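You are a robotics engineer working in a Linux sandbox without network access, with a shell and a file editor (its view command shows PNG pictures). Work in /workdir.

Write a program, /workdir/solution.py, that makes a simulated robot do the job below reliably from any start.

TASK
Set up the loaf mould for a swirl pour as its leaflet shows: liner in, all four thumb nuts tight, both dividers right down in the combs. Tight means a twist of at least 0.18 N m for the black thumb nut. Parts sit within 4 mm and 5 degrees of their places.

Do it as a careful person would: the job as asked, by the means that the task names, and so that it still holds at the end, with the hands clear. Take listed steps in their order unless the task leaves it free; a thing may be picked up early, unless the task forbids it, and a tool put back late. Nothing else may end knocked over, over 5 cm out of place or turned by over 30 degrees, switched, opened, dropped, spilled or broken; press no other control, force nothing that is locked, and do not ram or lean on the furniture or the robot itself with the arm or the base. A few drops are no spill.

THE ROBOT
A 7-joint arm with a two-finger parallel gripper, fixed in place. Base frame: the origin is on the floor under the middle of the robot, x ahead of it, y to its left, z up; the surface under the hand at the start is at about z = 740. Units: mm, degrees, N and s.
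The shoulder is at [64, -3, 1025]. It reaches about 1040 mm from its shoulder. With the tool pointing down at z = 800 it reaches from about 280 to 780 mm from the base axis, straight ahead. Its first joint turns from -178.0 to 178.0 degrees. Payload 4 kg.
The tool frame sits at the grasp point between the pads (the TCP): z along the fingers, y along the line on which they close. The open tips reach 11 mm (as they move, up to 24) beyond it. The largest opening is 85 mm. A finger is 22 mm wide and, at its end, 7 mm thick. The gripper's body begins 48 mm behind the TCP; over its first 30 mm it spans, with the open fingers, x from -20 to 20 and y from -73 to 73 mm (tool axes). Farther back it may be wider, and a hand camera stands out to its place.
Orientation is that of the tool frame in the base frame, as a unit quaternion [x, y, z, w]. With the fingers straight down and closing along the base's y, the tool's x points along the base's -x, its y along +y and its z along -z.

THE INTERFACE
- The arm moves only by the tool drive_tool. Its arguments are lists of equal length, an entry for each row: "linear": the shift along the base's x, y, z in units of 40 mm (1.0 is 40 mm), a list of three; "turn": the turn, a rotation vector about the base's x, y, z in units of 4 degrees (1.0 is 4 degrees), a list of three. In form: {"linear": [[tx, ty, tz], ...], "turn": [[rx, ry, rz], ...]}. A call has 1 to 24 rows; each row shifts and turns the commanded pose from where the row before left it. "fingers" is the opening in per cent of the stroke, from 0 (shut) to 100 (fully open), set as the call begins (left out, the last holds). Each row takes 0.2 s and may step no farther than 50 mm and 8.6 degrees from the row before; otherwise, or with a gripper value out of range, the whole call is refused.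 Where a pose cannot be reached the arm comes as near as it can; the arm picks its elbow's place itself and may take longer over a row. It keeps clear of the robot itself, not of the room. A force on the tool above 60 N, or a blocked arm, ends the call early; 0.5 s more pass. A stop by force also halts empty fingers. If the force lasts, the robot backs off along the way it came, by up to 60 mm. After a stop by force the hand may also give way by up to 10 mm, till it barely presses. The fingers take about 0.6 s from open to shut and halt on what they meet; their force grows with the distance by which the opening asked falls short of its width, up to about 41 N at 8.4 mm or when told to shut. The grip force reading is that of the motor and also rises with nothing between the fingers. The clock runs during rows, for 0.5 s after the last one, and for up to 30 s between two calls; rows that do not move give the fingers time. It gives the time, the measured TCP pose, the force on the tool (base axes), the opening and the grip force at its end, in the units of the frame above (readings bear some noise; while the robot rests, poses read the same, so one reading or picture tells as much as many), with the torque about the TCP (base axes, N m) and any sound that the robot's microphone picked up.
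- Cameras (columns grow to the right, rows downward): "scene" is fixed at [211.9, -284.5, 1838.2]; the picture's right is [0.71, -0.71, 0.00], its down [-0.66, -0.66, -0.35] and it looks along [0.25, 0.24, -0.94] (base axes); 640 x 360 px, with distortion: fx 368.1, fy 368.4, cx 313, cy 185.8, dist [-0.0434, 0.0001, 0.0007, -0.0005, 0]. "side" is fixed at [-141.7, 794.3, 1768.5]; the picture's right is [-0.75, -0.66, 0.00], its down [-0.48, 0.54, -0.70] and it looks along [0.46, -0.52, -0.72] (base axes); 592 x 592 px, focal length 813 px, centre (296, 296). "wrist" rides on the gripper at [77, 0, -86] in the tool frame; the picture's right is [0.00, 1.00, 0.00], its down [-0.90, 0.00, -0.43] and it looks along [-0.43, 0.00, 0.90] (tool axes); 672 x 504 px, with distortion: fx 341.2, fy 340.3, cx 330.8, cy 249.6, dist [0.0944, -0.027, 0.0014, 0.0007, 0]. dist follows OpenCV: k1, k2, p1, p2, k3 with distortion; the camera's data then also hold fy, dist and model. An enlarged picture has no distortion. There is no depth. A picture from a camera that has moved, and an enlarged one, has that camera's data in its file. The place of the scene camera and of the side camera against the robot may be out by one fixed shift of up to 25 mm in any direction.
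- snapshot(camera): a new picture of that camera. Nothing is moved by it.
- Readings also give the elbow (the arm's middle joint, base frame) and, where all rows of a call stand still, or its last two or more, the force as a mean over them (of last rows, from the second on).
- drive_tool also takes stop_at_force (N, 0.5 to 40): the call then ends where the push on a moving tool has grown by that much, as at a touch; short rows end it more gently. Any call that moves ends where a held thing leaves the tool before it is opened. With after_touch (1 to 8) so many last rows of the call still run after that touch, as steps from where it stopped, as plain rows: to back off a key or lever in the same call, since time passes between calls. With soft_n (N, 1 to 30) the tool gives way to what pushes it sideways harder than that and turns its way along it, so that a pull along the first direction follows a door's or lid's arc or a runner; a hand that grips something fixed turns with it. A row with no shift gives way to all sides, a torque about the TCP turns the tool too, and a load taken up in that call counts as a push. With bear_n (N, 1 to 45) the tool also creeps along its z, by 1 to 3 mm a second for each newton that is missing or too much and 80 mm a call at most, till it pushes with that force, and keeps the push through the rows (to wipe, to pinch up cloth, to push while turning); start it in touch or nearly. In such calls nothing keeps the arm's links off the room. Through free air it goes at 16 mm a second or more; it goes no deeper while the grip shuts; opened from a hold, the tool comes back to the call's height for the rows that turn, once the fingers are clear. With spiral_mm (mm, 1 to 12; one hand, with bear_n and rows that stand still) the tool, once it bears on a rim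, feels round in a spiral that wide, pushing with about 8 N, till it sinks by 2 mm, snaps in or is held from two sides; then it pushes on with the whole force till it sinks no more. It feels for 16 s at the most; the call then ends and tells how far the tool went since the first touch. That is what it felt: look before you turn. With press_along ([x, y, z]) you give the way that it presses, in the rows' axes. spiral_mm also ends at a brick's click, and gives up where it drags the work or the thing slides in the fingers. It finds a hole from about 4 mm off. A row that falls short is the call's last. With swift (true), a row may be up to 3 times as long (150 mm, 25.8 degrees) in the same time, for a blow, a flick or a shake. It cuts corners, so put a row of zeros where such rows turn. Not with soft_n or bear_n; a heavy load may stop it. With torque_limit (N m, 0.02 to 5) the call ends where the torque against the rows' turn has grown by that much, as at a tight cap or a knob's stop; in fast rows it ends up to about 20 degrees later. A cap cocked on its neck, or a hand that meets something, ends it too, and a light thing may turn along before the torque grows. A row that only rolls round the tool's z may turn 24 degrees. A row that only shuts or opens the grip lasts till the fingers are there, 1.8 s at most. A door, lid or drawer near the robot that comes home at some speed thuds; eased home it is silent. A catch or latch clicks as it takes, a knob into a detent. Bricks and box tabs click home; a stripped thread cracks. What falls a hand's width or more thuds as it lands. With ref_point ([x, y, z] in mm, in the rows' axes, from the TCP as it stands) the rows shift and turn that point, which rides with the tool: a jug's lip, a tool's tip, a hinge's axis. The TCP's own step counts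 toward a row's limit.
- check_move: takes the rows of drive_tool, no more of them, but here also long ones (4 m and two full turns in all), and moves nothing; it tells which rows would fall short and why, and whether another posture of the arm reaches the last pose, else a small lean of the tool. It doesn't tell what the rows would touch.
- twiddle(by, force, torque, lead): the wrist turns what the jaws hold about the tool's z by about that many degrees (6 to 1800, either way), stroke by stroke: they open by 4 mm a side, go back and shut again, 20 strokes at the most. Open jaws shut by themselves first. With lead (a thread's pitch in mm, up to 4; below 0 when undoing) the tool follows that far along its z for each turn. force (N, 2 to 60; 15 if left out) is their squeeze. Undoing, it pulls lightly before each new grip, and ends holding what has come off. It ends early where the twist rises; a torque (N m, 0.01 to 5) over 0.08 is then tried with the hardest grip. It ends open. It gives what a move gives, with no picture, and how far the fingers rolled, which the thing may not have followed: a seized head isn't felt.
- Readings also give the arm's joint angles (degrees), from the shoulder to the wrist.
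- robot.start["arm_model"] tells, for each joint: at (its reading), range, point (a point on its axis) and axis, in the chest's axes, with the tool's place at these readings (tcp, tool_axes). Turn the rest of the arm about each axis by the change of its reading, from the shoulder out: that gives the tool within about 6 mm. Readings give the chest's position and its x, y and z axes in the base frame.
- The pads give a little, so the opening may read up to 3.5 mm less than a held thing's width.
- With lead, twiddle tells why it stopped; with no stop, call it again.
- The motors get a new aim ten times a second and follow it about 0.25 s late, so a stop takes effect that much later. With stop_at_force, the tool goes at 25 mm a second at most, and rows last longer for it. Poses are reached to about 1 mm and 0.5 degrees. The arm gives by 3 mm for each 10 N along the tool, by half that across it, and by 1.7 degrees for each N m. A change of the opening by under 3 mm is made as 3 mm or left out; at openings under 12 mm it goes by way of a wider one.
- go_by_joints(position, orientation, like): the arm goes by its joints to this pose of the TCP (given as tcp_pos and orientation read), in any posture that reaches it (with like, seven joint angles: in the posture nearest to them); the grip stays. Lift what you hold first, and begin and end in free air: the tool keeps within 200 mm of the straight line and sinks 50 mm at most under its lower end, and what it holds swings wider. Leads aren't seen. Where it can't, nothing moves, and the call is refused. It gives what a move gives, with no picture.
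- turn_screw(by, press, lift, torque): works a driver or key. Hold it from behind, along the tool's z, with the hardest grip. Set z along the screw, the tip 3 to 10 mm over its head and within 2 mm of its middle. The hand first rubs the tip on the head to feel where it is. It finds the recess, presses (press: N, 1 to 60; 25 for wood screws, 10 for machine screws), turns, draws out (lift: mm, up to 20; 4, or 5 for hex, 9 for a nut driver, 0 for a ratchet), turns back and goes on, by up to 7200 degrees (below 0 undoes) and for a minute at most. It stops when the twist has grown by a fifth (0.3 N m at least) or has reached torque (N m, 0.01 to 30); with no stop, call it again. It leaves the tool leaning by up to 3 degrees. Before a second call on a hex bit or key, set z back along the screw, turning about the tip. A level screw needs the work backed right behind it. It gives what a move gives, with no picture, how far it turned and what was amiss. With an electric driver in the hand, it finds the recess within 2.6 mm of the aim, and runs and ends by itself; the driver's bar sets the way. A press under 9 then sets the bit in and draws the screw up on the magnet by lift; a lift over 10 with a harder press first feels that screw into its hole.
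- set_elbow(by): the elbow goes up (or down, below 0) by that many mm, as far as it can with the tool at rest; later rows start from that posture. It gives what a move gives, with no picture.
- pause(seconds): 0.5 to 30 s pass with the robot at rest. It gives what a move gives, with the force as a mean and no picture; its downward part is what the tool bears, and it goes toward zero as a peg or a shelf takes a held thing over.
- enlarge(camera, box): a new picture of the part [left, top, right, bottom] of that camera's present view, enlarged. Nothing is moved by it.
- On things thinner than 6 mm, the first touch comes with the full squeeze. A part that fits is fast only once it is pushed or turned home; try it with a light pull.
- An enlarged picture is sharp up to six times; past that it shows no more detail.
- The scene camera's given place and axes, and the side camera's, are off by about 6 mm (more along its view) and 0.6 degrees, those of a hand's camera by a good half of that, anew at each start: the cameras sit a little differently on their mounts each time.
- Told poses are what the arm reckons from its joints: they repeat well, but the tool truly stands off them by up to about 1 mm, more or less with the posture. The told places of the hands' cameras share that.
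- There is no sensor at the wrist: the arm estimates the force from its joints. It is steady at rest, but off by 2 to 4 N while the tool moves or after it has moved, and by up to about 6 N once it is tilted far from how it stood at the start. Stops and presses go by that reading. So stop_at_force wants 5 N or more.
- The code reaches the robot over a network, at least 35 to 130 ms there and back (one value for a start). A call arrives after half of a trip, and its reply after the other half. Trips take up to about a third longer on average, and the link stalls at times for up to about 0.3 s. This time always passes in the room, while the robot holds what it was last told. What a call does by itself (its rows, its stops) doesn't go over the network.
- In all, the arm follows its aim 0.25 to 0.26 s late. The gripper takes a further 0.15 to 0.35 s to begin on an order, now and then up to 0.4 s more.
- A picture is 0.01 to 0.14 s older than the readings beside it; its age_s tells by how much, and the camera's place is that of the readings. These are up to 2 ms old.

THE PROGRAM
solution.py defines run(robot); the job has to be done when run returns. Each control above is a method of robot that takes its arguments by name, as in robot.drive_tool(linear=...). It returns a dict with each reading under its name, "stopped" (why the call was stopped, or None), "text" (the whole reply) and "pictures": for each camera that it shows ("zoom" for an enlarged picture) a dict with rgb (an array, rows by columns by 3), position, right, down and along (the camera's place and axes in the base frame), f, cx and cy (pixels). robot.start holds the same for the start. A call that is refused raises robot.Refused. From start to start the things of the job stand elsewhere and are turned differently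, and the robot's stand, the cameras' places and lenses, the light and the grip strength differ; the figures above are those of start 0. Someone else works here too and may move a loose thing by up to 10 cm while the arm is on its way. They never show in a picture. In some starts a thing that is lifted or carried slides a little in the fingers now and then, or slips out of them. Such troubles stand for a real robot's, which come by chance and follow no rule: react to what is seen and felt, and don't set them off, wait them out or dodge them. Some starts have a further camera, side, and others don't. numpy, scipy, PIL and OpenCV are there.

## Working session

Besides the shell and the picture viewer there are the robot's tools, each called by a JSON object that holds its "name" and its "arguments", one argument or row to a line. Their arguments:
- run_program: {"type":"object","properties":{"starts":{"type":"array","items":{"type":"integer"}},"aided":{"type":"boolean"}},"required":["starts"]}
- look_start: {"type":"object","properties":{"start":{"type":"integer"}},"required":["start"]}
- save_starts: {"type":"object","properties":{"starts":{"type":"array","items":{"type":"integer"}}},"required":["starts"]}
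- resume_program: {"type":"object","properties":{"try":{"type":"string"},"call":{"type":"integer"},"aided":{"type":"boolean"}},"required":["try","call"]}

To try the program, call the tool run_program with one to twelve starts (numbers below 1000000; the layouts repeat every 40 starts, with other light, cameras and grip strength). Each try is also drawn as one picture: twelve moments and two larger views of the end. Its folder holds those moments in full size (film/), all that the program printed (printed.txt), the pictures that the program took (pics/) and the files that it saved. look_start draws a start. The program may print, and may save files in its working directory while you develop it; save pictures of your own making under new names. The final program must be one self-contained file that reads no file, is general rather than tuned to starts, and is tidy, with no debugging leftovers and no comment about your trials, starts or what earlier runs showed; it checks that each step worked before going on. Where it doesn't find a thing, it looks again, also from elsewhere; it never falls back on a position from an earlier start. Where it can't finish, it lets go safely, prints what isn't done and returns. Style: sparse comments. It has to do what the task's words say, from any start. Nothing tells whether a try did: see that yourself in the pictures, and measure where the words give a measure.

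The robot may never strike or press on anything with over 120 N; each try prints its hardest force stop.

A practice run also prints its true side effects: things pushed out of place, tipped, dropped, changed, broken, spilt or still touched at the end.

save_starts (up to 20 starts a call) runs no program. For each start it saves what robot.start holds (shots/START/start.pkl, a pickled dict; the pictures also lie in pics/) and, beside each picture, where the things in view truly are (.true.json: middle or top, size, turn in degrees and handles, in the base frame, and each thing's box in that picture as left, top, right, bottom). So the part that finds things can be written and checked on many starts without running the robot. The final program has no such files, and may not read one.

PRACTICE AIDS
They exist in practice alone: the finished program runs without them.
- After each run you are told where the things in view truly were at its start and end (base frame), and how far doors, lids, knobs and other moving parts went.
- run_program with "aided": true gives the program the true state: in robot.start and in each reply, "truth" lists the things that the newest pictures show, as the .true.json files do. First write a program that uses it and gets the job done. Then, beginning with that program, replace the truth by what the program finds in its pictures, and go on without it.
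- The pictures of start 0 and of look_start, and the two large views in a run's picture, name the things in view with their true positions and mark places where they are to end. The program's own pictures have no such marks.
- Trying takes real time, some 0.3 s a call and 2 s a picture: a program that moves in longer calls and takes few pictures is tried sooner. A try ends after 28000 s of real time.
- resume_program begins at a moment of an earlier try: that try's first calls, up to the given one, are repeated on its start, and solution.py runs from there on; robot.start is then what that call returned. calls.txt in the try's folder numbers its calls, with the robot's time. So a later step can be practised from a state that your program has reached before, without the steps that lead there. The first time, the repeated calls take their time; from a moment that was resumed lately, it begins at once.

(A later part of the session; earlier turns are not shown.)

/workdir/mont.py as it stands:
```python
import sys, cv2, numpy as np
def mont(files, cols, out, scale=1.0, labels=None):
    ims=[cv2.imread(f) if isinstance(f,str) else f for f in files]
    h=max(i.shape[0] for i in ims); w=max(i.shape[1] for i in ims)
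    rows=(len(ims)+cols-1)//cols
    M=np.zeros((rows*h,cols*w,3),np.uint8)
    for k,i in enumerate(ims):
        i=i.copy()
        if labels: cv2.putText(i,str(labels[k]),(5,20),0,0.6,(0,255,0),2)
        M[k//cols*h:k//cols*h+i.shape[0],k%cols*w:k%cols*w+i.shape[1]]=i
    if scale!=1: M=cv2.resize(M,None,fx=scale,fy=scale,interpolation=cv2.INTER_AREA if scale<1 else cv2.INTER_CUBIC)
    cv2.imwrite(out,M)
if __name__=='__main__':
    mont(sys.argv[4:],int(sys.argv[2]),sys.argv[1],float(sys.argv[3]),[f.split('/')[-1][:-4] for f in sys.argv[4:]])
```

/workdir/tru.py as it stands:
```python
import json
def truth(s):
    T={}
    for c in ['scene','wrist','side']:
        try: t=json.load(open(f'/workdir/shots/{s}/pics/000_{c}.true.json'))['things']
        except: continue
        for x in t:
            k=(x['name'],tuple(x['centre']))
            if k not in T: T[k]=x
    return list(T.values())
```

```bash
cd /workdir; python3 - <<'E'
from tru import *
for s in range(40):
    T=truth(s)
    print(s,[(x['name'][:8],list(map(int,x['centre'])),int(x['yaw']),x['tilt']) for x in T if 'leaflet' in x['name'] or 'fittings' in x['name']])
for s in range(40):
    T=truth(s)
    print(s,[(x['name'][:5],list(map(int,x['centre'])),int(x['yaw']),x['tilt']) for x in T if 'comb' in x['name'] or 'wall' in x['name'] or 'divider' in x['name']])
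E
cat > solution.py <<'E'
import numpy as np
from scipy.spatial.transform import Rotation as Rot

def move(robot, st, p, R, **kw):
    p0=np.array(st['tcp_pos']); R0=Rot.from_quat(st['orientation'])
    d=np.array(p)-p0; rv=np.degrees((R*R0.inv()).as_rotvec())
    n=int(max(np.ceil(np.linalg.norm(d)/40),np.ceil(np.linalg.norm(rv)/8),1))
    while n>0:
        k=min(n,24)
        tot=n if 'tot' not in locals() else tot
        st=robot.drive_tool(linear=[list(d/tot/40)]*k,turn=[list(rv/tot/4)]*k,**kw)
        n-=k
    return st

def run(robot):
    st=robot.start
    D=Rot.from_quat([0,1,0,0])
    st=move(robot,st,[560,180,1050],Rot.from_euler('y',-20,degrees=True)*D)
    print(st['text'])
    print(st.keys(), st['pictures'].keys())
    r=robot.snapshot(camera='wrist')
    print(r['text'])
    for box in ([120,60,560,390],[140,80,340,230],[240,80,440,230],[340,80,540,230],[140,180,340,330],[240,180,440,330],[340,180,540,330]):
        r=robot.enlarge(camera='wrist',box=box)
        print(r['text'], {k:(v.shape if k=='rgb' else v) for k,v in r['pictures']['zoom'].items()})
E
```

```text
0 []
1 []
2 [('loaf mou', [758, 267, 873], -78, 0)]
3 [('loaf mou', [791, 90, 873], -90, 0)]
4 [('fittings', [549, -353, 745], -87, 0), ('carton l', [891, -250, 873], -90, 0)]
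5 []
6 []
7 []
8 [('fittings', [558, -301, 745], -94, 0)]
9 [('loaf mou', [891, 140, 873], -90, 0)]
10 [('loaf mou', [834, 246, 873], -89, 0)]
11 [('fittings', [548, -360, 745], -92, 0)]
12 []
13 [('loaf mou', [737, 193, 873], -91, 0)]
14 [('fittings', [449, -365, 745], -97, 0), ('carton l', [791, -250, 873], -90, 0)]
15 []
16 []
17 []
18 [('loaf mou', [770, 177, 873], -97, 0)]
19 [('loaf mou', [720, 237, 873], -90, 0)]
20 [('loaf mou', [733, 197, 873], -92, 0)]
21 [('loaf mou', [791, 190, 873], -90, 0)]
22 []
23 [('fittings', [509, -497, 745], -93, 0)]
24 [('fittings', [559, -397, 745], -92, 0)]
25 [('fittings', [521, -438, 745], -91, 0)]
26 [('fittings', [502, -450, 745], -90, 0), ('carton l', [841, -350, 873], -90, 0)]
27 []
28 [('loaf mou', [810, 60, 873], -93, 0)]
29 []
30 [('fittings', [429, -397, 745], -88, 0), ('carton l', [791, -300, 873], -90, 0)]
31 [('loaf mou', [781, 150, 873], -90, 0)]
32 [('fittings', [602, -350, 745], -90, 0)]
33 [('loaf mou', [792, 161, 873], -88, 0)]
34 [('loaf mou', [842, 91, 873], -92, 0)]
35 [('fittings', [570, -305, 745], -90, 0), ('carton l', [891, -200, 873], -90, 0)]
36 [('loaf mou', [722, 169, 873], -92, 0)]
37 []
38 [('fittings', [614, -402, 745], -94, 0)]
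39 []
0 [('long ', [419, 380, 789], 1, 0), ('short', [356, 186, 785], -89, 0), ('red c', [369, -373, 758], -90, 0), ('swirl', [420, 284, 801], 1, 2), ('long ', [419, 330, 789], 1, 0), ('short', [486, 188, 785], -89, 0), ('red c', [535, -373, 758], -90, 0), ('swirl', [420, 239, 801], 1, 2)]
1 [('long ', [588, 390, 789], -4, 0), ('short', [511, 201, 785], -94, 0), ('red c', [490, -372, 758], -90, 0), ('swirl', [582, 294, 801], -4, 2), ('long ', [585, 340, 789], -4, 0), ('short', [641, 193, 785], -94, 0), ('red c', [656, -372, 758], -90, 0), ('swirl', [579, 249, 801], -4, 2)]
2 [('long ', [425, 388, 789], -1, 0), ('short', [356, 197, 785], -91, 0), ('red c', [347, -387, 758], -87, 0), ('swirl', [423, 292, 801], -1, 2), ('long ', [424, 338, 789], -1, 0), ('short', [486, 194, 785], -91, 0), ('red c', [513, -378, 758], -87, 0), ('swirl', [422, 247, 801], -1, 2)]
3 [('long ', [516, 304, 789], -5, 0), ('short', [436, 117, 785], -95, 0), ('red c', [364, -470, 758], -88, 0), ('swirl', [508, 208, 801], -5, 2), ('long ', [512, 254, 789], -5, 0), ('short', [565, 106, 785], -95, 0), ('red c', [530, -463, 758], -88, 0), ('swirl', [505, 163, 801], -5, 2)]
4 [('long ', [563, 403, 789], -5, 0), ('short', [482, 216, 785], -95, 0), ('red c', [468, -380, 758], -87, 0), ('swirl', [555, 307, 801], -5, 2), ('long ', [559, 353, 789], -5, 0), ('short', [612, 205, 785], -95, 0), ('red c', [634, -370, 758], -87, 0), ('swirl', [551, 262, 801], -5, 2)]
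5 [('long ', [526, 275, 789], 0, 0), ('short', [463, 81, 785], -90, 0), ('red c', [469, -473, 758], -90, 0), ('swirl', [527, 179, 801], 0, 2), ('long ', [526, 225, 789], 0, 0), ('short', [593, 82, 785], -90, 0), ('red c', [635, -473, 758], -90, 0), ('swirl', [527, 133, 801], 0, 2)]
6 [('long ', [543, 308, 789], 0, 0), ('short', [479, 115, 785], -90, 0), ('red c', [416, -471, 758], -95, 0), ('swirl', [543, 212, 801], 0, 2), ('long ', [543, 258, 789], 0, 0), ('short', [609, 116, 785], -90, 0), ('red c', [632, -485, 758], 88, 0), ('swirl', [544, 167, 801], 0, 2)]
7 [('long ', [577, 446, 789], -1, 0), ('short', [509, 254, 785], -91, 0), ('red c', [492, -325, 758], -95, 0), ('swirl', [575, 350, 801], -1, 2), ('long ', [576, 396, 789], -1, 0), ('short', [639, 252, 785], -91, 0), ('red c', [658, -341, 758], -95, 0), ('swirl', [575, 305, 801], -1, 2)]
8 [('long ', [572, 446, 789], -6, 0), ('short', [487, 261, 785], -96, 0), ('red c', [474, -318, 758], -94, 0), ('swirl', [562, 350, 801], -6, 2), ('long ', [567, 396, 789], -6, 0), ('short', [616, 247, 785], -96, 0), ('red c', [640, -329, 758], -94, 0), ('swirl', [557, 306, 801], -6, 2)]
9 [('long ', [615, 344, 789], -8, 0), ('short', [524, 162, 785], -98, 0), ('red c', [469, -438, 758], -87, 0), ('swirl', [602, 249, 801], -8, 2), ('long ', [608, 295, 789], -8, 0), ('short', [653, 144, 785], -98, 0), ('red c', [635, -430, 758], -87, 0), ('swirl', [596, 205, 801], -8, 2)]
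10 [('long ', [540, 400, 789], -2, 0), ('short', [468, 209, 785], -92, 0), ('red c', [404, -397, 758], -86, 0), ('swirl', [536, 304, 801], -2, 2), ('long ', [538, 350, 789], -2, 0), ('short', [598, 205, 785], -92, 0), ('red c', [570, -386, 758], -86, 0), ('swirl', [535, 259, 801], -2, 2)]
11 [('long ', [595, 391, 789], 1, 0), ('short', [532, 197, 785], -89, 0), ('red c', [464, -379, 758], -92, 0), ('swirl', [596, 295, 801], 1, 2), ('long ', [595, 341, 789], 1, 0), ('short', [662, 198, 785], -89, 0), ('red c', [630, -386, 758], -92, 0), ('swirl', [596, 250, 801], 1, 2)]
12 [('long ', [564, 445, 789], 7, 0), ('short', [523, 246, 785], -83, 0), ('red c', [469, -323, 758], -90, 0), ('swirl', [576, 350, 801], 7, 2), ('long ', [570, 396, 789], 7, 0), ('short', [652, 262, 785], -83, 0), ('red c', [635, -323, 758], -90, 0), ('swirl', [581, 305, 801], 7, 2)]
13 [('long ', [452, 336, 789], -3, 0), ('short', [376, 147, 785], -93, 0), ('red c', [301, -427, 758], -87, 0), ('swirl', [446, 240, 801], -3, 2), ('long ', [449, 286, 789], -3, 0), ('short', [506, 139, 785], -93, 0), ('red c', [467, -417, 758], -87, 0), ('swirl', [444, 195, 801], -3, 2)]
14 [('long ', [505, 385, 789], 3, 0), ('short', [450, 189, 785], -87, 0), ('red c', [364, -378, 758], -97, 0), ('swirl', [510, 289, 801], 3, 2), ('long ', [508, 335, 789], 3, 0), ('short', [579, 196, 785], -87, 0), ('red c', [529, -398, 758], -97, 0), ('swirl', [512, 244, 801], 3, 2)]
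15 [('long ', [585, 304, 789], -4, 0), ('short', [507, 116, 785], -94, 0), ('red c', [482, -467, 758], -93, 0), ('swirl', [578, 208, 801], -4, 2), ('long ', [581, 254, 789], -4, 0), ('short', [636, 107, 785], -94, 0), ('red c', [647, -476, 758], -93, 0), ('swirl', [575, 163, 801], -4, 2)]
16 [('long ', [495, 289, 789], 5, 0), ('short', [448, 91, 785], -85, 0), ('red c', [368, -481, 758], -87, 0), ('swirl', [504, 193, 801], 5, 2), ('long ', [500, 239, 789], 5, 0), ('short', [577, 103, 785], -85, 0), ('red c', [563, -468, 758], 99, 0), ('swirl', [508, 148, 801], 5, 2)]
17 [('long ', [570, 290, 789], 6, 0), ('short', [524, 91, 785], -84, 0), ('red c', [413, -432, 758], -79, 0), ('swirl', [579, 194, 801], 6, 2), ('long ', [575, 240, 789], 6, 0), ('short', [654, 104, 785], -84, 0), ('red c', [616, -480, 758], -91, 0), ('swirl', [584, 149, 801], 6, 2)]
18 [('long ', [432, 355, 789], 5, 0), ('short', [383, 157, 785], -85, 0), ('red c', [397, -426, 758], -92, 0), ('swirl', [439, 259, 801], 5, 2), ('long ', [436, 305, 789], 5, 0), ('short', [512, 168, 785], -85, 0), ('red c', [596, -434, 758], 97, 0), ('swirl', [443, 214, 801], 5, 2)]
19 [('long ', [440, 456, 789], -3, 0), ('short', [364, 266, 785], -93, 0), ('red c', [383, -322, 758], -89, 0), ('swirl', [434, 359, 801], -3, 2), ('long ', [437, 406, 789], -3, 0), ('short', [494, 259, 785], -93, 0), ('red c', [549, -318, 758], -89, 0), ('swirl', [432, 315, 801], -3, 2)]
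20 [('long ', [448, 305, 789], -3, 0), ('short', [371, 117, 785], -93, 0), ('red c', [366, -473, 758], -90, 0), ('swirl', [442, 209, 801], -3, 2), ('long ', [445, 256, 789], -3, 0), ('short', [501, 109, 785], -93, 0), ('red c', [532, -474, 758], -90, 0), ('swirl', [439, 164, 801], -3, 2)]
21 [('long ', [515, 402, 789], -7, 0), ('short', [427, 218, 785], -97, 0), ('red c', [384, -379, 758], -87, 0), ('swirl', [503, 307, 801], -7, 2), ('long ', [509, 352, 789], -7, 0), ('short', [556, 203, 785], -97, 0), ('red c', [549, -371, 758], -87, 0), ('swirl', [498, 262, 801], -7, 2)]
22 [('long ', [523, 304, 789], 5, 0), ('short', [474, 107, 785], -85, 0), ('red c', [460, -464, 758], -89, 0), ('swirl', [530, 208, 801], 5, 2), ('long ', [527, 254, 789], 5, 0), ('short', [603, 117, 785], -85, 0), ('red c', [675, -542, 758], 179, 0), ('swirl', [534, 163, 801], 5, 2)]
23 [('long ', [525, 252, 789], 9, 0), ('short', [490, 51, 785], -81, 0), ('red c', [423, -517, 758], 70, 0), ('swirl', [540, 157, 801], 9, 2), ('long ', [533, 202, 789], 9, 0), ('short', [619, 71, 785], -81, 0), ('red c', [590, -524, 758], -93, 0), ('swirl', [547, 112, 801], 9, 2)]
24 [('long ', [550, 359, 789], -2, 0), ('short', [478, 168, 785], -92, 0), ('red c', [475, -417, 758], -92, 0), ('swirl', [546, 263, 801], -2, 2), ('long ', [548, 309, 789], -2, 0), ('short', [608, 164, 785], -92, 0), ('red c', [641, -422, 758], -92, 0), ('swirl', [545, 218, 801], -2, 2)]
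25 [('long ', [508, 302, 789], -2, 0), ('short', [436, 111, 785], -92, 0), ('red c', [438, -459, 758], -91, 0), ('swirl', [504, 205, 801], -2, 2), ('long ', [506, 252, 789], -2, 0), ('short', [566, 107, 785], -92, 0), ('red c', [604, -461, 758], -91, 0), ('swirl', [503, 160, 801], -2, 2)]
26 [('long ', [518, 299, 789], -6, 0), ('short', [434, 114, 785], -96, 0), ('red c', [419, -473, 758], -90, 0), ('swirl', [509, 204, 801], -6, 2), ('long ', [513, 250, 789], -6, 0), ('short', [563, 101, 785], -96, 0), ('red c', [585, -473, 758], -90, 0), ('swirl', [504, 159, 801], -6, 2)]
27 [('long ', [555, 362, 789], 0, 0), ('short', [489, 169, 785], -90, 0), ('red c', [469, -428, 758], -87, 0), ('swirl', [554, 265, 801], 0, 2), ('long ', [555, 312, 789], 0, 0), ('short', [619, 168, 785], -90, 0), ('red c', [662, -407, 758], -96, 0), ('swirl', [554, 220, 801], 0, 2)]
28 [('long ', [477, 240, 789], 3, 0), ('short', [423, 43, 785], -87, 0), ('red c', [404, -541, 758], -87, 0), ('swirl', [482, 143, 801], 3, 2), ('long ', [479, 190, 789], 3, 0), ('short', [553, 51, 785], -87, 0), ('red c', [569, -532, 758], -87, 0), ('swirl', [485, 99, 801], 3, 2)]
29 [('long ', [565, 353, 789], -7, 0), ('short', [477, 169, 785], -97, 0), ('red c', [462, -419, 758], -93, 0), ('swirl', [553, 258, 801], -7, 2), ('long ', [559, 304, 789], -7, 0), ('short', [606, 154, 785], -97, 0), ('red c', [628, -427, 758], -93, 0), ('swirl', [548, 213, 801], -7, 2)]
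30 [('long ', [505, 353, 789], -7, 0), ('short', [417, 169, 785], -97, 0), ('red c', [347, -423, 758], -88, 0), ('swirl', [493, 257, 801], -7, 2), ('long ', [499, 303, 789], -7, 0), ('short', [546, 153, 785], -97, 0), ('red c', [513, -417, 758], -88, 0), ('swirl', [488, 213, 801], -7, 2)]
31 [('long ', [489, 353, 789], 3, 0), ('short', [434, 157, 785], -87, 0), ('red c', [381, -433, 758], -87, 0), ('swirl', [494, 257, 801], 3, 2), ('long ', [492, 303, 789], 3, 0), ('short', [564, 163, 785], -87, 0), ('red c', [547, -423, 758], -87, 0), ('swirl', [496, 212, 801], 3, 2)]
32 [('long ', [648, 398, 789], -6, 0), ('short', [562, 214, 785], -96, 0), ('red c', [519, -373, 758], -90, 0), ('swirl', [637, 303, 801], -6, 2), ('long ', [642, 349, 789], -6, 0), ('short', [691, 199, 785], -96, 0), ('red c', [685, -373, 758], -90, 0), ('swirl', [632, 258, 801], -6, 2)]
33 [('long ', [475, 330, 789], 3, 0), ('short', [419, 134, 785], -87, 0), ('red c', [359, -429, 758], -88, 0), ('swirl', [479, 234, 801], 3, 2), ('long ', [477, 280, 789], 3, 0), ('short', [549, 140, 785], -87, 0), ('red c', [525, -423, 758], -88, 0), ('swirl', [481, 189, 801], 3, 2)]
34 [('long ', [553, 287, 789], 2, 0), ('short', [494, 92, 785], -88, 0), ('red c', [425, -474, 758], 104, 0), ('swirl', [556, 190, 801], 2, 2), ('long ', [555, 237, 789], 2, 0), ('short', [624, 96, 785], -88, 0), ('red c', [607, -492, 758], -91, 0), ('swirl', [557, 145, 801], 2, 2)]
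35 [('long ', [549, 446, 789], 5, 0), ('short', [500, 248, 785], -85, 0), ('red c', [403, -305, 758], -177, 0), ('swirl', [557, 350, 801], 5, 2), ('long ', [553, 396, 789], 5, 0), ('short', [629, 259, 785], -85, 0), ('red c', [653, -327, 758], -90, 0), ('swirl', [561, 305, 801], 5, 2)]
36 [('long ', [395, 350, 789], 10, 0), ('short', [364, 149, 785], -80, 0), ('red c', [333, -424, 758], -87, 0), ('swirl', [411, 255, 801], 10, 2), ('long ', [404, 301, 789], 10, 0), ('short', [492, 171, 785], -80, 0), ('red c', [499, -416, 758], -87, 0), ('swirl', [419, 211, 801], 10, 2)]
37 [('long ', [597, 340, 789], 0, 0), ('short', [533, 147, 785], -90, 0), ('red c', [467, -423, 758], -87, 0), ('swirl', [598, 244, 801], 0, 2), ('long ', [598, 290, 789], 0, 0), ('short', [663, 147, 785], -90, 0), ('red c', [633, -415, 758], -87, 0), ('swirl', [598, 199, 801], 0, 2)]
38 [('long ', [598, 353, 789], -7, 0), ('short', [511, 169, 785], -97, 0), ('red c', [530, -420, 758], -94, 0), ('swirl', [587, 257, 801], -7, 2), ('long ', [592, 303, 789], -7, 0), ('short', [640, 153, 785], -97, 0), ('red c', [695, -430, 758], -94, 0), ('swirl', [581, 212, 801], -7, 2)]
39 [('long ', [490, 459, 789], 2, 0), ('short', [433, 263, 785], -88, 0), ('red c', [369, -323, 758], -90, 0), ('swirl', [494, 363, 801], 2, 2), ('long ', [492, 409, 789], 2, 0), ('short', [563, 269, 785], -88, 0), ('red c', [535, -323, 758], -90, 0), ('swirl', [496, 318, 801], 2, 2)]
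```

{"name": "run_program", "arguments": {
  "starts": [0],
  "aided": true
}}

```text
start 0: the program ran to its end; ended at 3 s after 9 calls; force stops 0; side effects: none; picture: runs/003_start0/film.png
truly, at the start (base frame, mm): grooved mould base middle [476.0, -32.0, 798.0], turned -95.0 degrees; purple mould liner middle [452.0, -275.0, 787.0], turned -90.0 degrees; long mould wall middle [419.0, 380.0, 789.0], turned 1.0 degrees; short mould wall middle [356.0, 186.0, 785.0], turned -89.0 degrees; red comb clamp middle [369.0, -373.0, 758.0], turned -90.0 degrees; swirl divider middle [420.0, 284.0, 801.0], turned 1.0 degrees; long mould wall middle [419.0, 330.0, 789.0], turned 1.0 degrees; short mould wall middle [486.0, 188.0, 785.0], turned -89.0 degrees; red comb clamp middle [535.0, -373.0, 758.0], turned -90.0 degrees; swirl divider middle [420.0, 239.0, 801.0], turned 1.0 degrees; black thumb nut middle [364.0, -438.0, 758.0], turned -76.0 degrees; black thumb nut middle [417.0, -447.0, 758.0], turned 0.0 degrees; black thumb nut middle [499.0, -483.0, 752.0], turned 162.0 degrees; black thumb nut middle [558.0, -487.0, 750.0], turned -63.0 degrees; slotted parts board middle [420.0, 282.0, 753.0], turned -89.0 degrees
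truly, at the end (base frame, mm): grooved mould base middle [476.0, -32.0, 798.0], turned -95.0 degrees; purple mould liner middle [452.0, -275.0, 787.0], turned -90.0 degrees; long mould wall middle [419.0, 380.0, 789.0], turned 1.0 degrees; short mould wall middle [356.0, 186.0, 785.0], turned -89.0 degrees; red comb clamp middle [369.0, -373.0, 758.0], turned -90.0 degrees; swirl divider middle [420.0, 284.0, 801.0], turned 1.0 degrees; long mould wall middle [419.0, 330.0, 789.0], turned 1.0 degrees; short mould wall middle [486.0, 188.0, 785.0], turned -89.0 degrees; red comb clamp middle [535.0, -373.0, 758.0], turned -90.0 degrees; swirl divider middle [420.0, 239.0, 801.0], turned 1.0 degrees; black thumb nut middle [364.0, -438.0, 758.0], turned -76.0 degrees; black thumb nut middle [417.0, -447.0, 758.0], turned 0.0 degrees; black thumb nut middle [499.0, -483.0, 752.0], turned 162.0 degrees; black thumb nut middle [558.0, -487.0, 750.0], turned -63.0 degrees; loaf mould leaflet middle [749.0, 263.0, 873.0], turned -84.0 degrees; slotted parts board middle [420.0, 282.0, 753.0], turned -89.0 degrees
xes: [[1.0, 0.0, 0.0], [0.0, 1.0, 0.0], [0.0, 0.0, 1.0]]
dict_keys(['stopped', 'text', 't', 'tcp_pos', 'orientation', 'wrist_force', 'moment', 'finger_gap', 'grip_force', 'joint angles', 'elbow', "joints allow a turn about the tool's z of", 'chest position', 'chest axes', 'truth', 'pictures']) dict_keys([])
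taken
1.56 times; it has an f, cx and cy of its own {'position': array([ 459.3,  178.4, 1105.3]), 'right': array([-5.0e-04,  1.0e+00,  1.3e-03]), 'down': array([ 7.018e-01, -6.000e-04,  7.124e-01]), 'along': array([ 0.7124,  0.0014, -0.7018]), 'f': 532.0, 'cx': 323.2, 'cy': 289.6, 'age_s': 0.037, 'rgb': (506, 672, 3)}
3.43 times; it has an f, cx and cy of its own {'position': array([ 459.2,  178.6, 1105.2]), 'right': array([-7.0e-04,  1.0e+00,  1.1e-03]), 'down': array([ 7.018e-01, -4.000e-04,  7.124e-01]), 'along': array([ 0.7124,  0.0013, -0.7018]), 'f': 1168.9, 'cx': 639.2, 'cy': 571.6, 'age_s': 0.034, 'rgb': (506, 672, 3)}
3.39 times; it has an f, cx and cy of its own {'position': array([ 459.1,  178.7, 1105.1]), 'right': array([-8.e-04,  1.e+00,  1.e-03]), 'down': array([ 7.018e-01, -2.000e-04,  7.125e-01]), 'along': array([ 0.7125,  0.0013, -0.7018]), 'f': 1155.8, 'cx': 305.7, 'cy': 568.4, 'age_s': 0.055, 'rgb': (506, 672, 3)}
3.42 times; it has an f, cx and cy of its own {'position': array([ 459. ,  178.7, 1105.1]), 'right': array([-9.e-04,  1.e+00,  9.e-04]), 'down': array([ 7.018e-01, -1.000e-04,  7.125e-01]), 'along': array([ 0.7125,  0.0014, -0.7018]), 'f': 1168.2, 'cx': -26.7, 'cy': 571.3, 'age_s': 0.039, 'rgb': (506, 672, 3)}
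3.38 times; it has an f, cx and cy of its own {'position': array([ 459. ,  178.8, 1105.1]), 'right': array([-0.001,  1.   ,  0.001]), 'down': array([ 7.017e-01, -1.000e-04,  7.125e-01]), 'along': array([ 0.7125,  0.0014, -0.7017]), 'f': 1152.5, 'cx': 634.9, 'cy': 234.9, 'age_s': 0.036, 'rgb': (506, 672, 3)}
3.38 times; it has an f, cx and cy of its own {'position': array([ 459. ,  178.8, 1105.1]), 'right': array([-0.001 ,  1.    ,  0.0011]), 'down': array([ 7.017e-01, -1.000e-04,  7.126e-01]), 'along': array([ 0.7126,  0.0015, -0.7017]), 'f': 1152.5, 'cx': 305.7, 'cy': 234.9, 'age_s': 0.046, 'rgb': (506, 672, 3)}
3.38 times; it has an f, cx and cy of its own {'position': array([ 459. ,  178.8, 1105.2]), 'right': array([-0.001 ,  1.    ,  0.0011]), 'down': array([ 7.017e-01, -2.000e-04,  7.126e-01]), 'along': array([ 0.7126,  0.0015, -0.7017]), 'f': 1152.5, 'cx': -22.1, 'cy': 234.9, 'age_s': 0.04, 'rgb': (506, 672, 3)}
```

```bash
cd /workdir; ls runs/003_start0 runs/003_start0/pics; cat runs/003_start0/calls.txt; head -20 runs/003_start0/printed.txt
```

```text
runs/003_start0:
calls.txt
film
film.png
pics
printed.txt
solution.py

runs/003_start0/pics:
000_scene.json
000_scene.png
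000_side.json
000_side.png
000_wrist.json
000_wrist.png
002_wrist.json
002_wrist.png
003_zoom.json
003_zoom.png
004_zoom.json
004_zoom.png
005_zoom.json
005_zoom.png
006_zoom.json
006_zoom.png
007_zoom.json
007_zoom.png
008_zoom.json
008_zoom.png
009_zoom.json
009_zoom.png
1 2.2 s drive_tool
2 2.4 s snapshot
3 2.5 s enlarge
4 2.6 s enlarge
5 2.7 s enlarge
6 2.9 s enlarge
7 3.0 s enlarge
8 3.1 s enlarge
9 3.3 s enlarge
t: 2.2
tcp_pos: [560.1, 179.4, 1050.6]
orientation: [0.0, 0.985, 0.001, 0.172]
wrist_force: [-0.7, 0.3, 1.5]
moment: [-0.05, -0.2, -0.03]
finger_gap: 85.2
grip_force: 0.0
joint angles: [29.3, 17.9, 7.1, 87.5, 6.3, 56.5, 154.5]
elbow: [175.9, 59.0, 1425.0]
joints allow a turn about the tool's z of: [360.0, -30.0]
chest position: [-0.0, -0.1, 1024.8]
chest axes: [[1.0, 0.0, 0.0], [0.0, 1.0, 0.0], [0.0, 0.0, 1.0]]
dict_keys(['stopped', 'text', 't', 'tcp_pos', 'orientation', 'wrist_force', 'moment', 'finger_gap', 'grip_force', 'joint angles', 'elbow', "joints allow a turn about the tool's z of", 'chest position', 'chest axes', 'truth', 'pictures']) dict_keys([])
taken
1.56 times; it has an f, cx and cy of its own {'position': array([ 459.3,  178.4, 1105.3]), 'right': array([-5.0e-04,  1.0e+00,  1.3e-03]), 'down': array([ 7.018e-01, -6.000e-04,  7.124e-01]), 'along': array([ 0.7124,  0.0014, -0.7018]), 'f': 532.0, 'cx': 323.2, 'cy': 289.6, 'age_s': 0.037, 'rgb': (506, 672, 3)}
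3.43 times; it has an f, cx and cy of its own {'position': array([ 459.2,  178.6, 1105.2]), 'right': array([-7.0e-04,  1.0e+00,  1.1e-03]), 'down': array([ 7.018e-01, -4.000e-04,  7.124e-01]), 'along': array([ 0.7124,  0.0013, -0.7018]), 'f': 1168.9, 'cx': 639.2, 'cy': 571.6, 'age_s': 0.034, 'rgb': (506, 672, 3)}
3.39 times; it has an f, cx and cy of its own {'position': array([ 459.1,  178.7, 1105.1]), 'right': array([-8.e-04,  1.e+00,  1.e-03]), 'down': array([ 7.018e-01, -2.000e-04,  7.125e-01]), 'along': array([ 0.7125,  0.0013, -0.7018]), 'f': 1155.8, 'cx': 305.7, 'cy': 568.4, 'age_s': 0.055, 'rgb': (506, 672, 3)}
3.42 times; it has an f, cx and cy of its own {'position': array([ 459. ,  178.7, 1105.1]), 'right': array([-9.e-04,  1.e+00,  9.e-04]), 'down': array([ 7.018e-01, -1.000e-04,  7.125e-01]), 'along': array([ 0.7125,  0.0014, -0.7018]), 'f': 1168.2, 'cx': -26.7, 'cy': 571.3, 'age_s': 0.039, 'rgb': (506, 672, 3)}
3.38 times; it has an f, cx and cy of its own {'position': array([ 459. ,  178.8, 1105.1]), 'right': array([-0.001,  1.   ,  0.001]), 'down': array([ 7.017e-01, -1.000e-04,  7.125e-01]), 'along': array([ 0.7125,  0.0014, -0.7017]), 'f': 1152.5, 'cx': 634.9, 'cy': 234.9, 'age_s': 0.036, 'rgb': (506, 672, 3)}
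3.38 times; it has an f, cx and cy of its own {'position': array([ 459. ,  178.8, 1105.1]), 'right': array([-0.001 ,  1.    ,  0.0011]), 'down': array([ 7.017e-01, -1.000e-04,  7.126e-01]), 'along': array([ 0.7126,  0.0015, -0.7017]), 'f': 1152.5, 'cx': 305.7, 'cy': 234.9, 'age_s': 0.046, 'rgb': (506, 672, 3)}
```

```bash
cd /workdir; python3 mont.py v/a.png 3 1 runs/003_start0/pics/00[4-9]_zoom.png
```

```text
(no output)
```

View /workdir/runs/003_start0/pics/003_zoom.png

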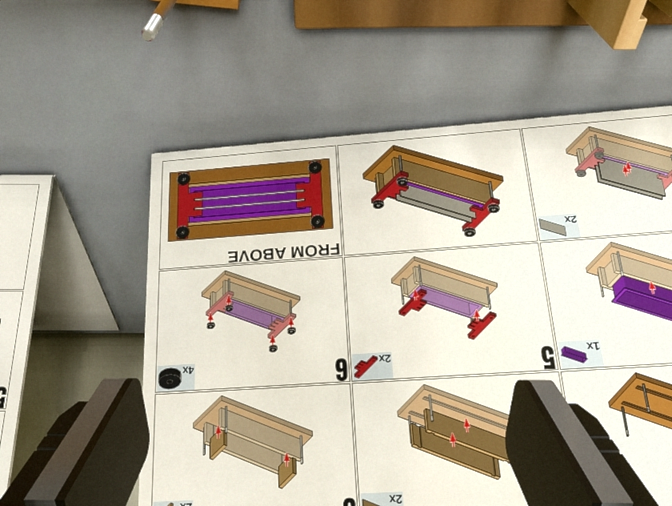

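View /workdir/v/a.png

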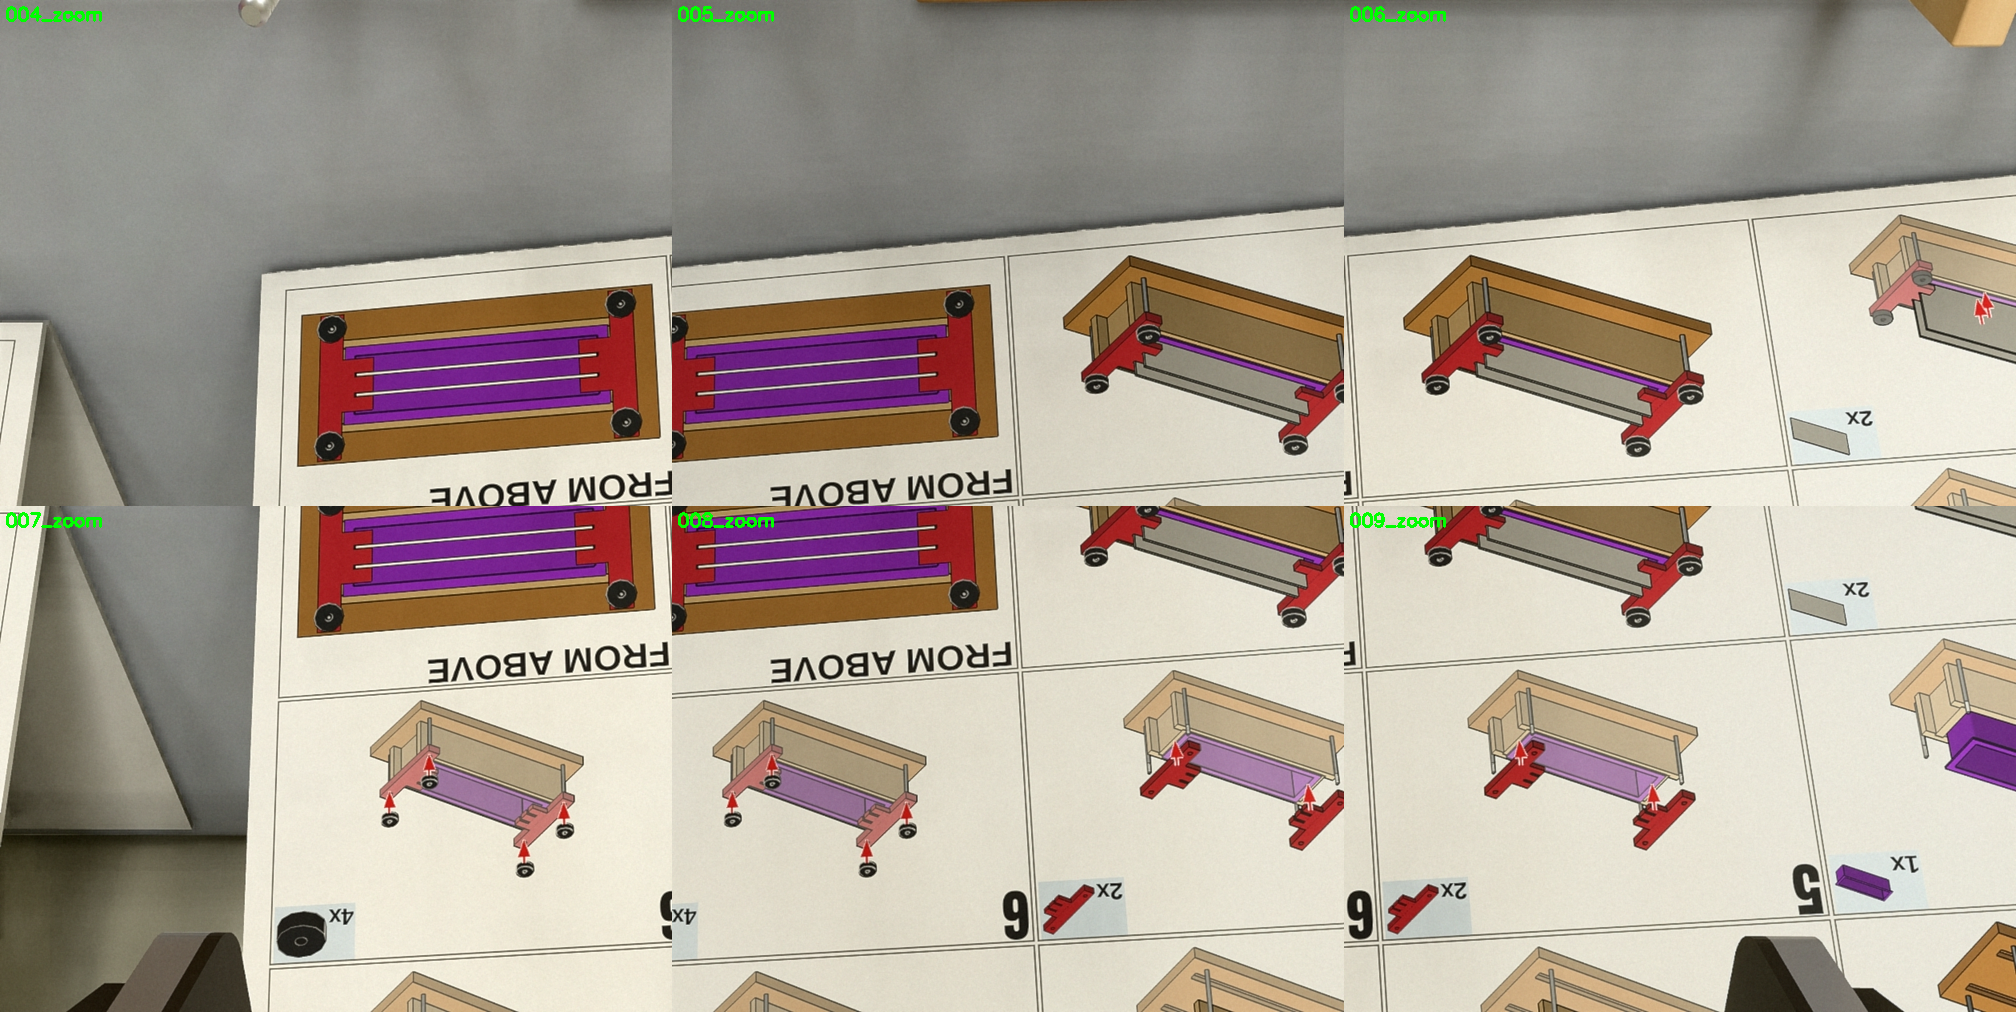

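View /workdir/runs/003_start0/film.png

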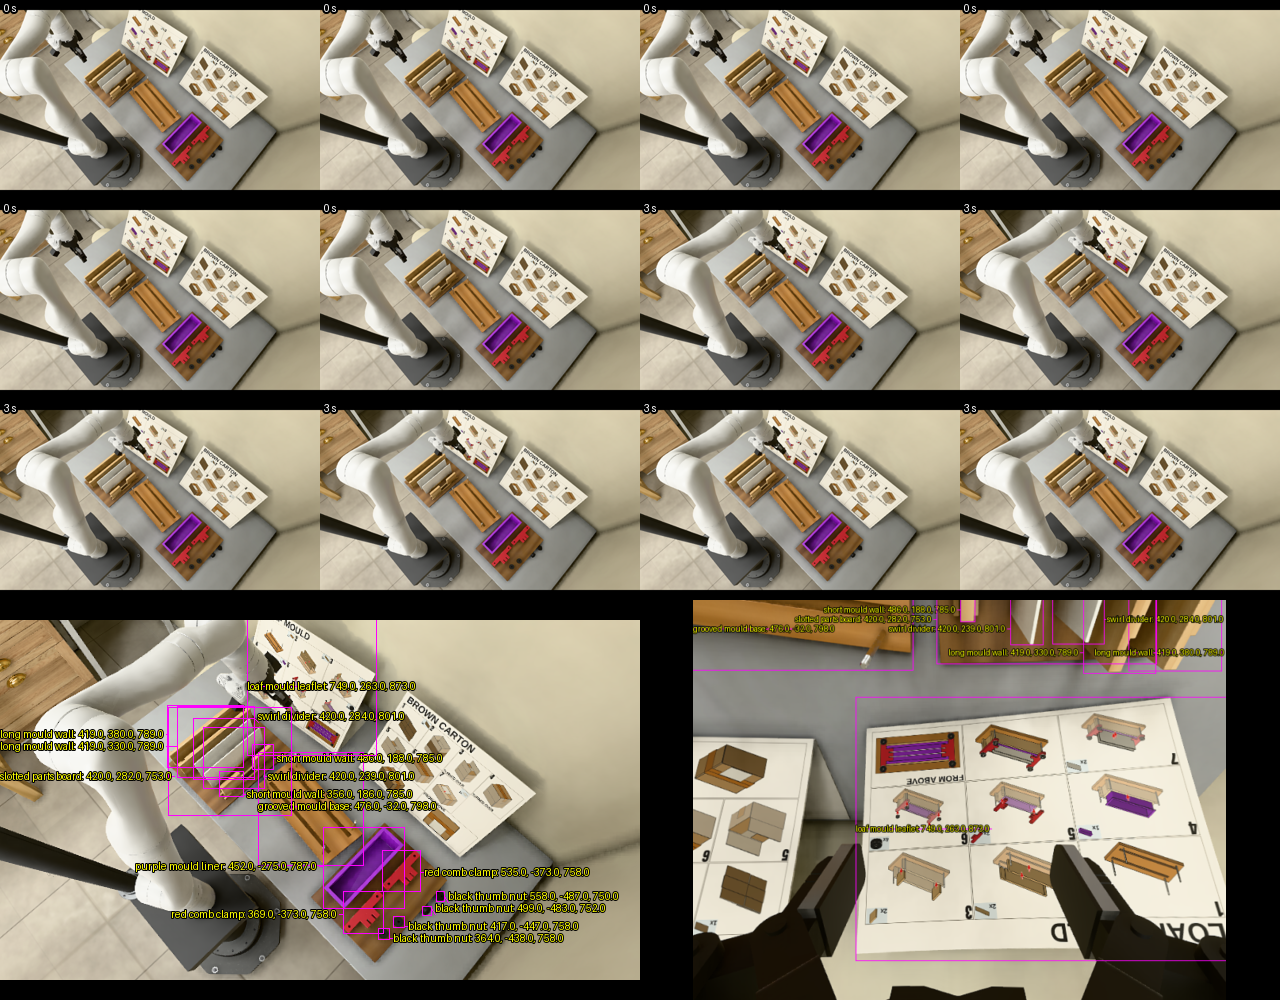

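```bash
cd /workdir; cat > xlib.py <<'E'
import numpy as np, cv2, pickle
from scipy.spatial.transform import Rotation as Rot
np.set_printoptions(precision=2,suppress=True,linewidth=200)
def down(psi,pitch=0,roll=0):
    return Rot.from_euler('z',psi,degrees=True)*Rot.from_euler('x',180,degrees=True)*Rot.from_euler('y',pitch,degrees=True)*Rot.from_euler('x',roll,degrees=True)
CAMP=np.array([77.,0,-86]); CAMA=np.array([-0.4301,0,0.9029])
class A:
    def __init__(s,robot):
        s.r=robot; s.st=robot.start; s.sync()
    def sync(s):
        s.p=np.array(s.st['tcp_pos'],float); s.R=Rot.from_quat(s.st['orientation'])
    def show(s,tag=''):
        st=s.st
        R=Rot.from_quat(st['orientation'])
        print(tag,'t',st['t'],'p',st['tcp_pos'],'err',np.array(st['tcp_pos'])-s.p,np.degrees((R*s.R.inv()).as_rotvec()),'F',st['wrist_force'],'M',st['moment'],'gap',st['finger_gap'],st['grip_force'],'j',st['joint angles'],st['stopped'])
    def rows(s,poses,**kw):
        lin=[];tu=[]
        for p,R in poses:
            lin.append(list((p-s.p)/40)); tu.append(list(np.degrees((R*s.R.inv()).as_rotvec())/4)); s.p=p; s.R=R
        for i in range(0,len(lin),24):
            s.st=s.r.drive_tool(linear=lin[i:i+24],turn=tu[i:i+24],**kw)
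            if s.st['stopped']:
                print('STOP',s.st['text']); s.sync(); break
        return s.st
    def move(s,p=None,R=None,step=40,dyaw=None,**kw):
        p=s.p if p is None else np.array(p,float); R=s.R if R is None else R
        p0,R0=s.p,s.R
        if dyaw is None:
            az0=np.degrees(np.arctan2(p0[1],p0[0]-60)); az1=np.degrees(np.arctan2(p[1],p[0]-60))
            def yaw(R):
                y=R.as_matrix()[:,1]; return np.degrees(np.arctan2(y[1],y[0]))+90
            w=lambda a:(a+180)%360-180
            j0=s.st['joint angles'][6]
            y0=az0+j0+w(yaw(R0)-az0-j0); y1=az1+w(yaw(R)-az1)
            dyaw=y1-y0
        Rz=Rot.from_euler('z',dyaw,degrees=True)
        rv=(Rz.inv()*R*R0.inv()).as_rotvec()
        n=int(max(np.ceil(np.linalg.norm(p-p0)/step),np.ceil((abs(dyaw)+np.degrees(np.linalg.norm(rv)))/8),1))
        poses=[(p0+(p-p0)*k/n,Rot.from_euler('z',dyaw*k/n,degrees=True)*Rot.from_rotvec(rv*k/n)*R0) for k in range(1,n+1)]
        return s.rows(poses,**kw)
    def rel(s,d,**kw): return s.move(s.p+np.array(d,float),s.R,dyaw=0,**kw)
    def grip(s,mm,n=1,**kw):
        s.st=s.r.drive_tool(linear=[[0,0,0]]*n,turn=[[0,0,0]]*n,fingers=float(np.clip(mm/85*100,0,100)),**kw); return s.st
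    def pause(s,t=0.5):
        s.st=s.r.pause(seconds=t); return s.st
    def aim(s,pt,dist,R):
        s.move(np.array(pt)-R.apply(CAMP+CAMA*dist),R)
    def snap(s,cam='wrist'):
        r=s.r.snapshot(camera=cam); s.truth=r.get('truth'); return r['pictures'][cam]
    def zoom(s,box,cam='wrist'):
        return s.r.enlarge(camera=cam,box=[int(b) for b in box])['pictures']['zoom']
    def zc(s,z,cx=331,cy=250):
        w,h=336/z,252/z
        return s.zoom([cx-w,cy-h,cx+w,cy+h])
E
cat > e1.py <<'E'
def run(robot):
    a=A(robot)
    a.move([500,250,1080],down(180,0)); a.show()
    R=down(186,-20); print(R.as_matrix())
    a.move([560,260,1050],Rot.from_euler('y',-30,degrees=True)*down(186)); a.show(); a.pause()
    a.snap()
    for cy in (130,215,300):
        for cx in (220,330,440):
            a.zc(5,cx,cy)
    a.move([480,100,1050],down(0)); a.show()
    a.aim([476,-32,757],300,down(0,25.5)); a.show(); a.pause(); a.snap(); a.zc(1.6)
    a.aim([466,-160,757],220,down(0,25.5)); a.show(); a.pause(); a.snap(); a.zc(1.8)
    a.aim([450,-330,757],300,down(0,25.5)); a.show(); a.pause(); a.snap(); a.zc(1.6)
    a.aim([369,-373,757],200,down(0,25.5)); a.show(); a.pause(); a.snap(); a.zc(2.3)
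    a.aim([390,-440,757],200,down(0,0)); a.show(); a.pause(); a.snap(); a.zc(4)
    a.aim([530,-485,757],200,down(-90,0)); a.show(); a.pause(); a.snap(); a.zc(4)
    a.rel([0,0,100])
    a.aim([420,280,800],330,down(0,25.5)); a.show(); a.pause(); a.snap(); a.zc(1.3)
    a.aim([420,280,800],330,down(90,-15)); a.show(); a.pause(); a.snap(); a.zc(1.3)
    a.aim([420,280,800],330,down(-90,-15)); a.show(); a.pause(); a.snap(); a.zc(1.3)
E
cat xlib.py e1.py > solution.py
```

```text
(no output)
```

{"name": "run_program", "arguments": {
  "starts": [0],
  "aided": true
}}

```text
start 0: the program ran to its end; ended at 54 s after 52 calls; force stops 0; side effects: none; picture: runs/004_start0/film.png
truly, at the start (base frame, mm): grooved mould base middle [476.0, -32.0, 798.0], turned -95.0 degrees; purple mould liner middle [452.0, -275.0, 787.0], turned -90.0 degrees; long mould wall middle [419.0, 380.0, 789.0], turned 1.0 degrees; short mould wall middle [356.0, 186.0, 785.0], turned -89.0 degrees; red comb clamp middle [369.0, -373.0, 758.0], turned -90.0 degrees; swirl divider middle [420.0, 284.0, 801.0], turned 1.0 degrees; long mould wall middle [419.0, 330.0, 789.0], turned 1.0 degrees; short mould wall middle [486.0, 188.0, 785.0], turned -89.0 degrees; red comb clamp middle [535.0, -373.0, 758.0], turned -90.0 degrees; swirl divider middle [420.0, 239.0, 801.0], turned 1.0 degrees; black thumb nut middle [364.0, -438.0, 758.0], turned -76.0 degrees; black thumb nut middle [417.0, -447.0, 758.0], turned 0.0 degrees; black thumb nut middle [499.0, -483.0, 752.0], turned 162.0 degrees; black thumb nut middle [558.0, -487.0, 750.0], turned -63.0 degrees; slotted parts board middle [420.0, 282.0, 753.0], turned -89.0 degrees
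truly, at the end (base frame, mm): grooved mould base middle [476.0, -32.0, 798.0], turned -95.0 degrees; purple mould liner middle [452.0, -275.0, 787.0], turned -90.0 degrees; long mould wall middle [419.0, 380.0, 789.0], turned 1.0 degrees; short mould wall middle [356.0, 186.0, 785.0], turned -89.0 degrees; red comb clamp middle [369.0, -373.0, 758.0], turned -90.0 degrees; swirl divider middle [420.0, 284.0, 801.0], turned 1.0 degrees; long mould wall middle [419.0, 330.0, 789.0], turned 1.0 degrees; short mould wall middle [486.0, 188.0, 785.0], turned -89.0 degrees; red comb clamp middle [535.0, -373.0, 758.0], turned -90.0 degrees; swirl divider middle [420.0, 239.0, 801.0], turned 1.0 degrees; black thumb nut middle [364.0, -438.0, 758.0], turned -76.0 degrees; black thumb nut middle [417.0, -447.0, 758.0], turned 0.0 degrees; black thumb nut middle [499.0, -483.0, 752.0], turned 162.0 degrees; black thumb nut middle [558.0, -487.0, 750.0], turned -63.0 degrees; slotted parts board middle [420.0, 282.0, 753.0], turned -89.0 degrees; loaf mould leaflet middle [749.0, 263.0, 873.0], turned -84.0 degrees
 t 1.8 p [500.6, 250.2, 1080.0] err [0.6 0.2 0. ] [0.11 0.23 0.  ] F [0.4, -0.5, -1.9] M [0.14, 0.12, 0.0] gap 85.2 0.0 j [31.2, 27.2, 3.3, 64.5, -1.7, 88.5, 151.8] None
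[[-0.93 -0.1   0.34]
 [-0.1   0.99  0.04]
 [-0.34  0.   -0.94]]
 t 3.4 p [560.6, 260.2, 1051.0] err [0.6 0.2 1. ] [-0.29  0.05 -0.03] F [-2.3, 0.3, 1.3] M [-0.06, -0.17, 0.05] gap 85.2 0.1 j [41.9, 18.9, 6.8, 90.4, 20.5, 47.9, 139.5] None
 t 12.5 p [479.5, 100.6, 1051.1] err [-0.5  0.6  1.1] [ 0.11 -0.11  0.11] F [-0.1, 0.9, 0.3] M [-0.08, -0.15, -0.1] gap 85.2 0.1 j [46.7, 20.6, 48.0, 86.4, -15.5, 79.9, 2.4] None
 t 14.3 p [442.9, -30.9, 947.3] err [-0.47  1.1   1.04] [-0.16  0.07  0.2 ] F [-0.3, 0.9, -0.3] M [-0.03, -0.01, 0.05] gap 85.2 0.0 j [40.0, 3.3, 50.4, 131.7, -18.2, 22.0, 25.5] None
 t 17.7 p [432.8, -159.8, 867.2] err [-0.61  0.2   0.95] [-0.16  0.21  0.2 ] F [-1.1, 0.6, 0.2] M [-0.19, -0.09, 0.09] gap 85.2 0.1 j [-32.9, 19.0, 1.1, 132.3, -63.6, 15.8, 94.2] None
 t 20.7 p [416.4, -329.8, 946.5] err [-0.97  0.2   0.24] [-0.16  0.21  0.2 ] F [-0.5, -0.2, -0.7] M [0.0, 0.02, -0.02] gap 85.2 0.1 j [-43.2, 21.0, 16.9, 107.2, -39.8, 45.8, 85.3] None
 t 23.5 p [335.9, -372.0, 846.9] err [-0.52  1.    0.65] [ 0.09 -0.15  0.14] F [-1.9, 0.3, 1.3] M [-0.01, -0.11, -0.09] gap 85.2 0.1 j [-61.3, 31.5, 11.2, 114.1, -53.1, 38.6, 114.2] None
 t 26.4 p [399.1, -440.7, 852.6] err [ 0.08 -0.7   1.02] [ 0.34  0.23 -0.11] F [-1.8, 0.0, -1.5] M [-0.13, -0.27, -0.01] gap 85.2 0.0 j [-33.4, 47.1, 35.8, 79.2, -28.6, 63.1, 73.5] None
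 t 30.9 p [528.6, -493.7, 852.3] err [-1.4   0.32  0.72] [ 0.08  0.24 -0.16] F [-0.3, 1.5, 0.9] M [-0.38, -0.11, 0.06] gap 85.2 0.1 j [-33.1, 66.7, 50.4, 39.3, -45.0, 86.5, -27.7] None
 t 39.9 p [387.5, 279.6, 1019.6] err [ 0.14 -0.4   0.34] [-0.11  0.09 -0.03] F [-1.1, 0.7, -1.0] M [-0.23, -0.32, 0.09] gap 85.2 0.1 j [104.0, 11.4, 58.5, 109.9, 12.1, 47.2, -54.5] None
 t 45.7 p [420.5, 396.7, 989.8] err [ 0.5  -0.88  1.87] [-0.03 -0.24  0.03] F [0.2, 0.7, -2.0] M [-0.16, -0.05, -0.06] gap 85.2 0.0 j [64.6, 43.9, 27.3, 56.1, -7.4, 93.6, 47.6] None
 t 53.0 p [420.0, 163.2, 989.7] err [-0.    0.78  1.77] [-0.05  0.2  -0.3 ] F [0.4, 0.2, -0.8] M [-0.06, -0.08, 0.02] gap 85.2 0.1 j [66.5, 23.7, 74.0, 106.8, -39.6, 73.1, -69.5] None
```

```bash
cd /workdir; ls runs/004_start0/pics/*.png | tr '\n' ' '; python3 - <<'E'
import cv2,glob
from mont import mont
fs=sorted(glob.glob('runs/004_start0/pics/*zoom.png'))
ims=[cv2.imread(f)[::-1,::-1] for f in fs[:9]][::-1]
mont(ims,3,'v/a.png')
mont(fs[9:15],3,'v/b.png')
mont(fs[15:],3,'v/c.png')
E
```

```text
runs/004_start0/pics/000_scene.png runs/004_start0/pics/000_side.png runs/004_start0/pics/000_wrist.png runs/004_start0/pics/004_wrist.png runs/004_start0/pics/005_zoom.png runs/004_start0/pics/006_zoom.png runs/004_start0/pics/007_zoom.png runs/004_start0/pics/009_zoom.png runs/004_start0/pics/010_zoom.png runs/004_start0/pics/011_zoom.png runs/004_start0/pics/012_zoom.png runs/004_start0/pics/013_zoom.png runs/004_start0/pics/014_zoom.png runs/004_start0/pics/020_wrist.png runs/004_start0/pics/021_zoom.png runs/004_start0/pics/025_wrist.png runs/004_start0/pics/026_zoom.png runs/004_start0/pics/029_wrist.png runs/004_start0/pics/030_zoom.png runs/004_start0/pics/034_wrist.png runs/004_start0/pics/035_zoom.png runs/004_start0/pics/038_wrist.png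 runs/004_start0/pics/039_zoom.png runs/004_start0/pics/043_wrist.png runs/004_start0/pics/044_zoom.png runs/004_start0/pics/049_wrist.png runs/004_start0/pics/050_zoom.png runs/004_start0/pics/054_wrist.png runs/004_start0/pics/055_zoom.png runs/004_start0/pics/059_wrist.png runs/004_start0/pics/060_zoom.png 
```

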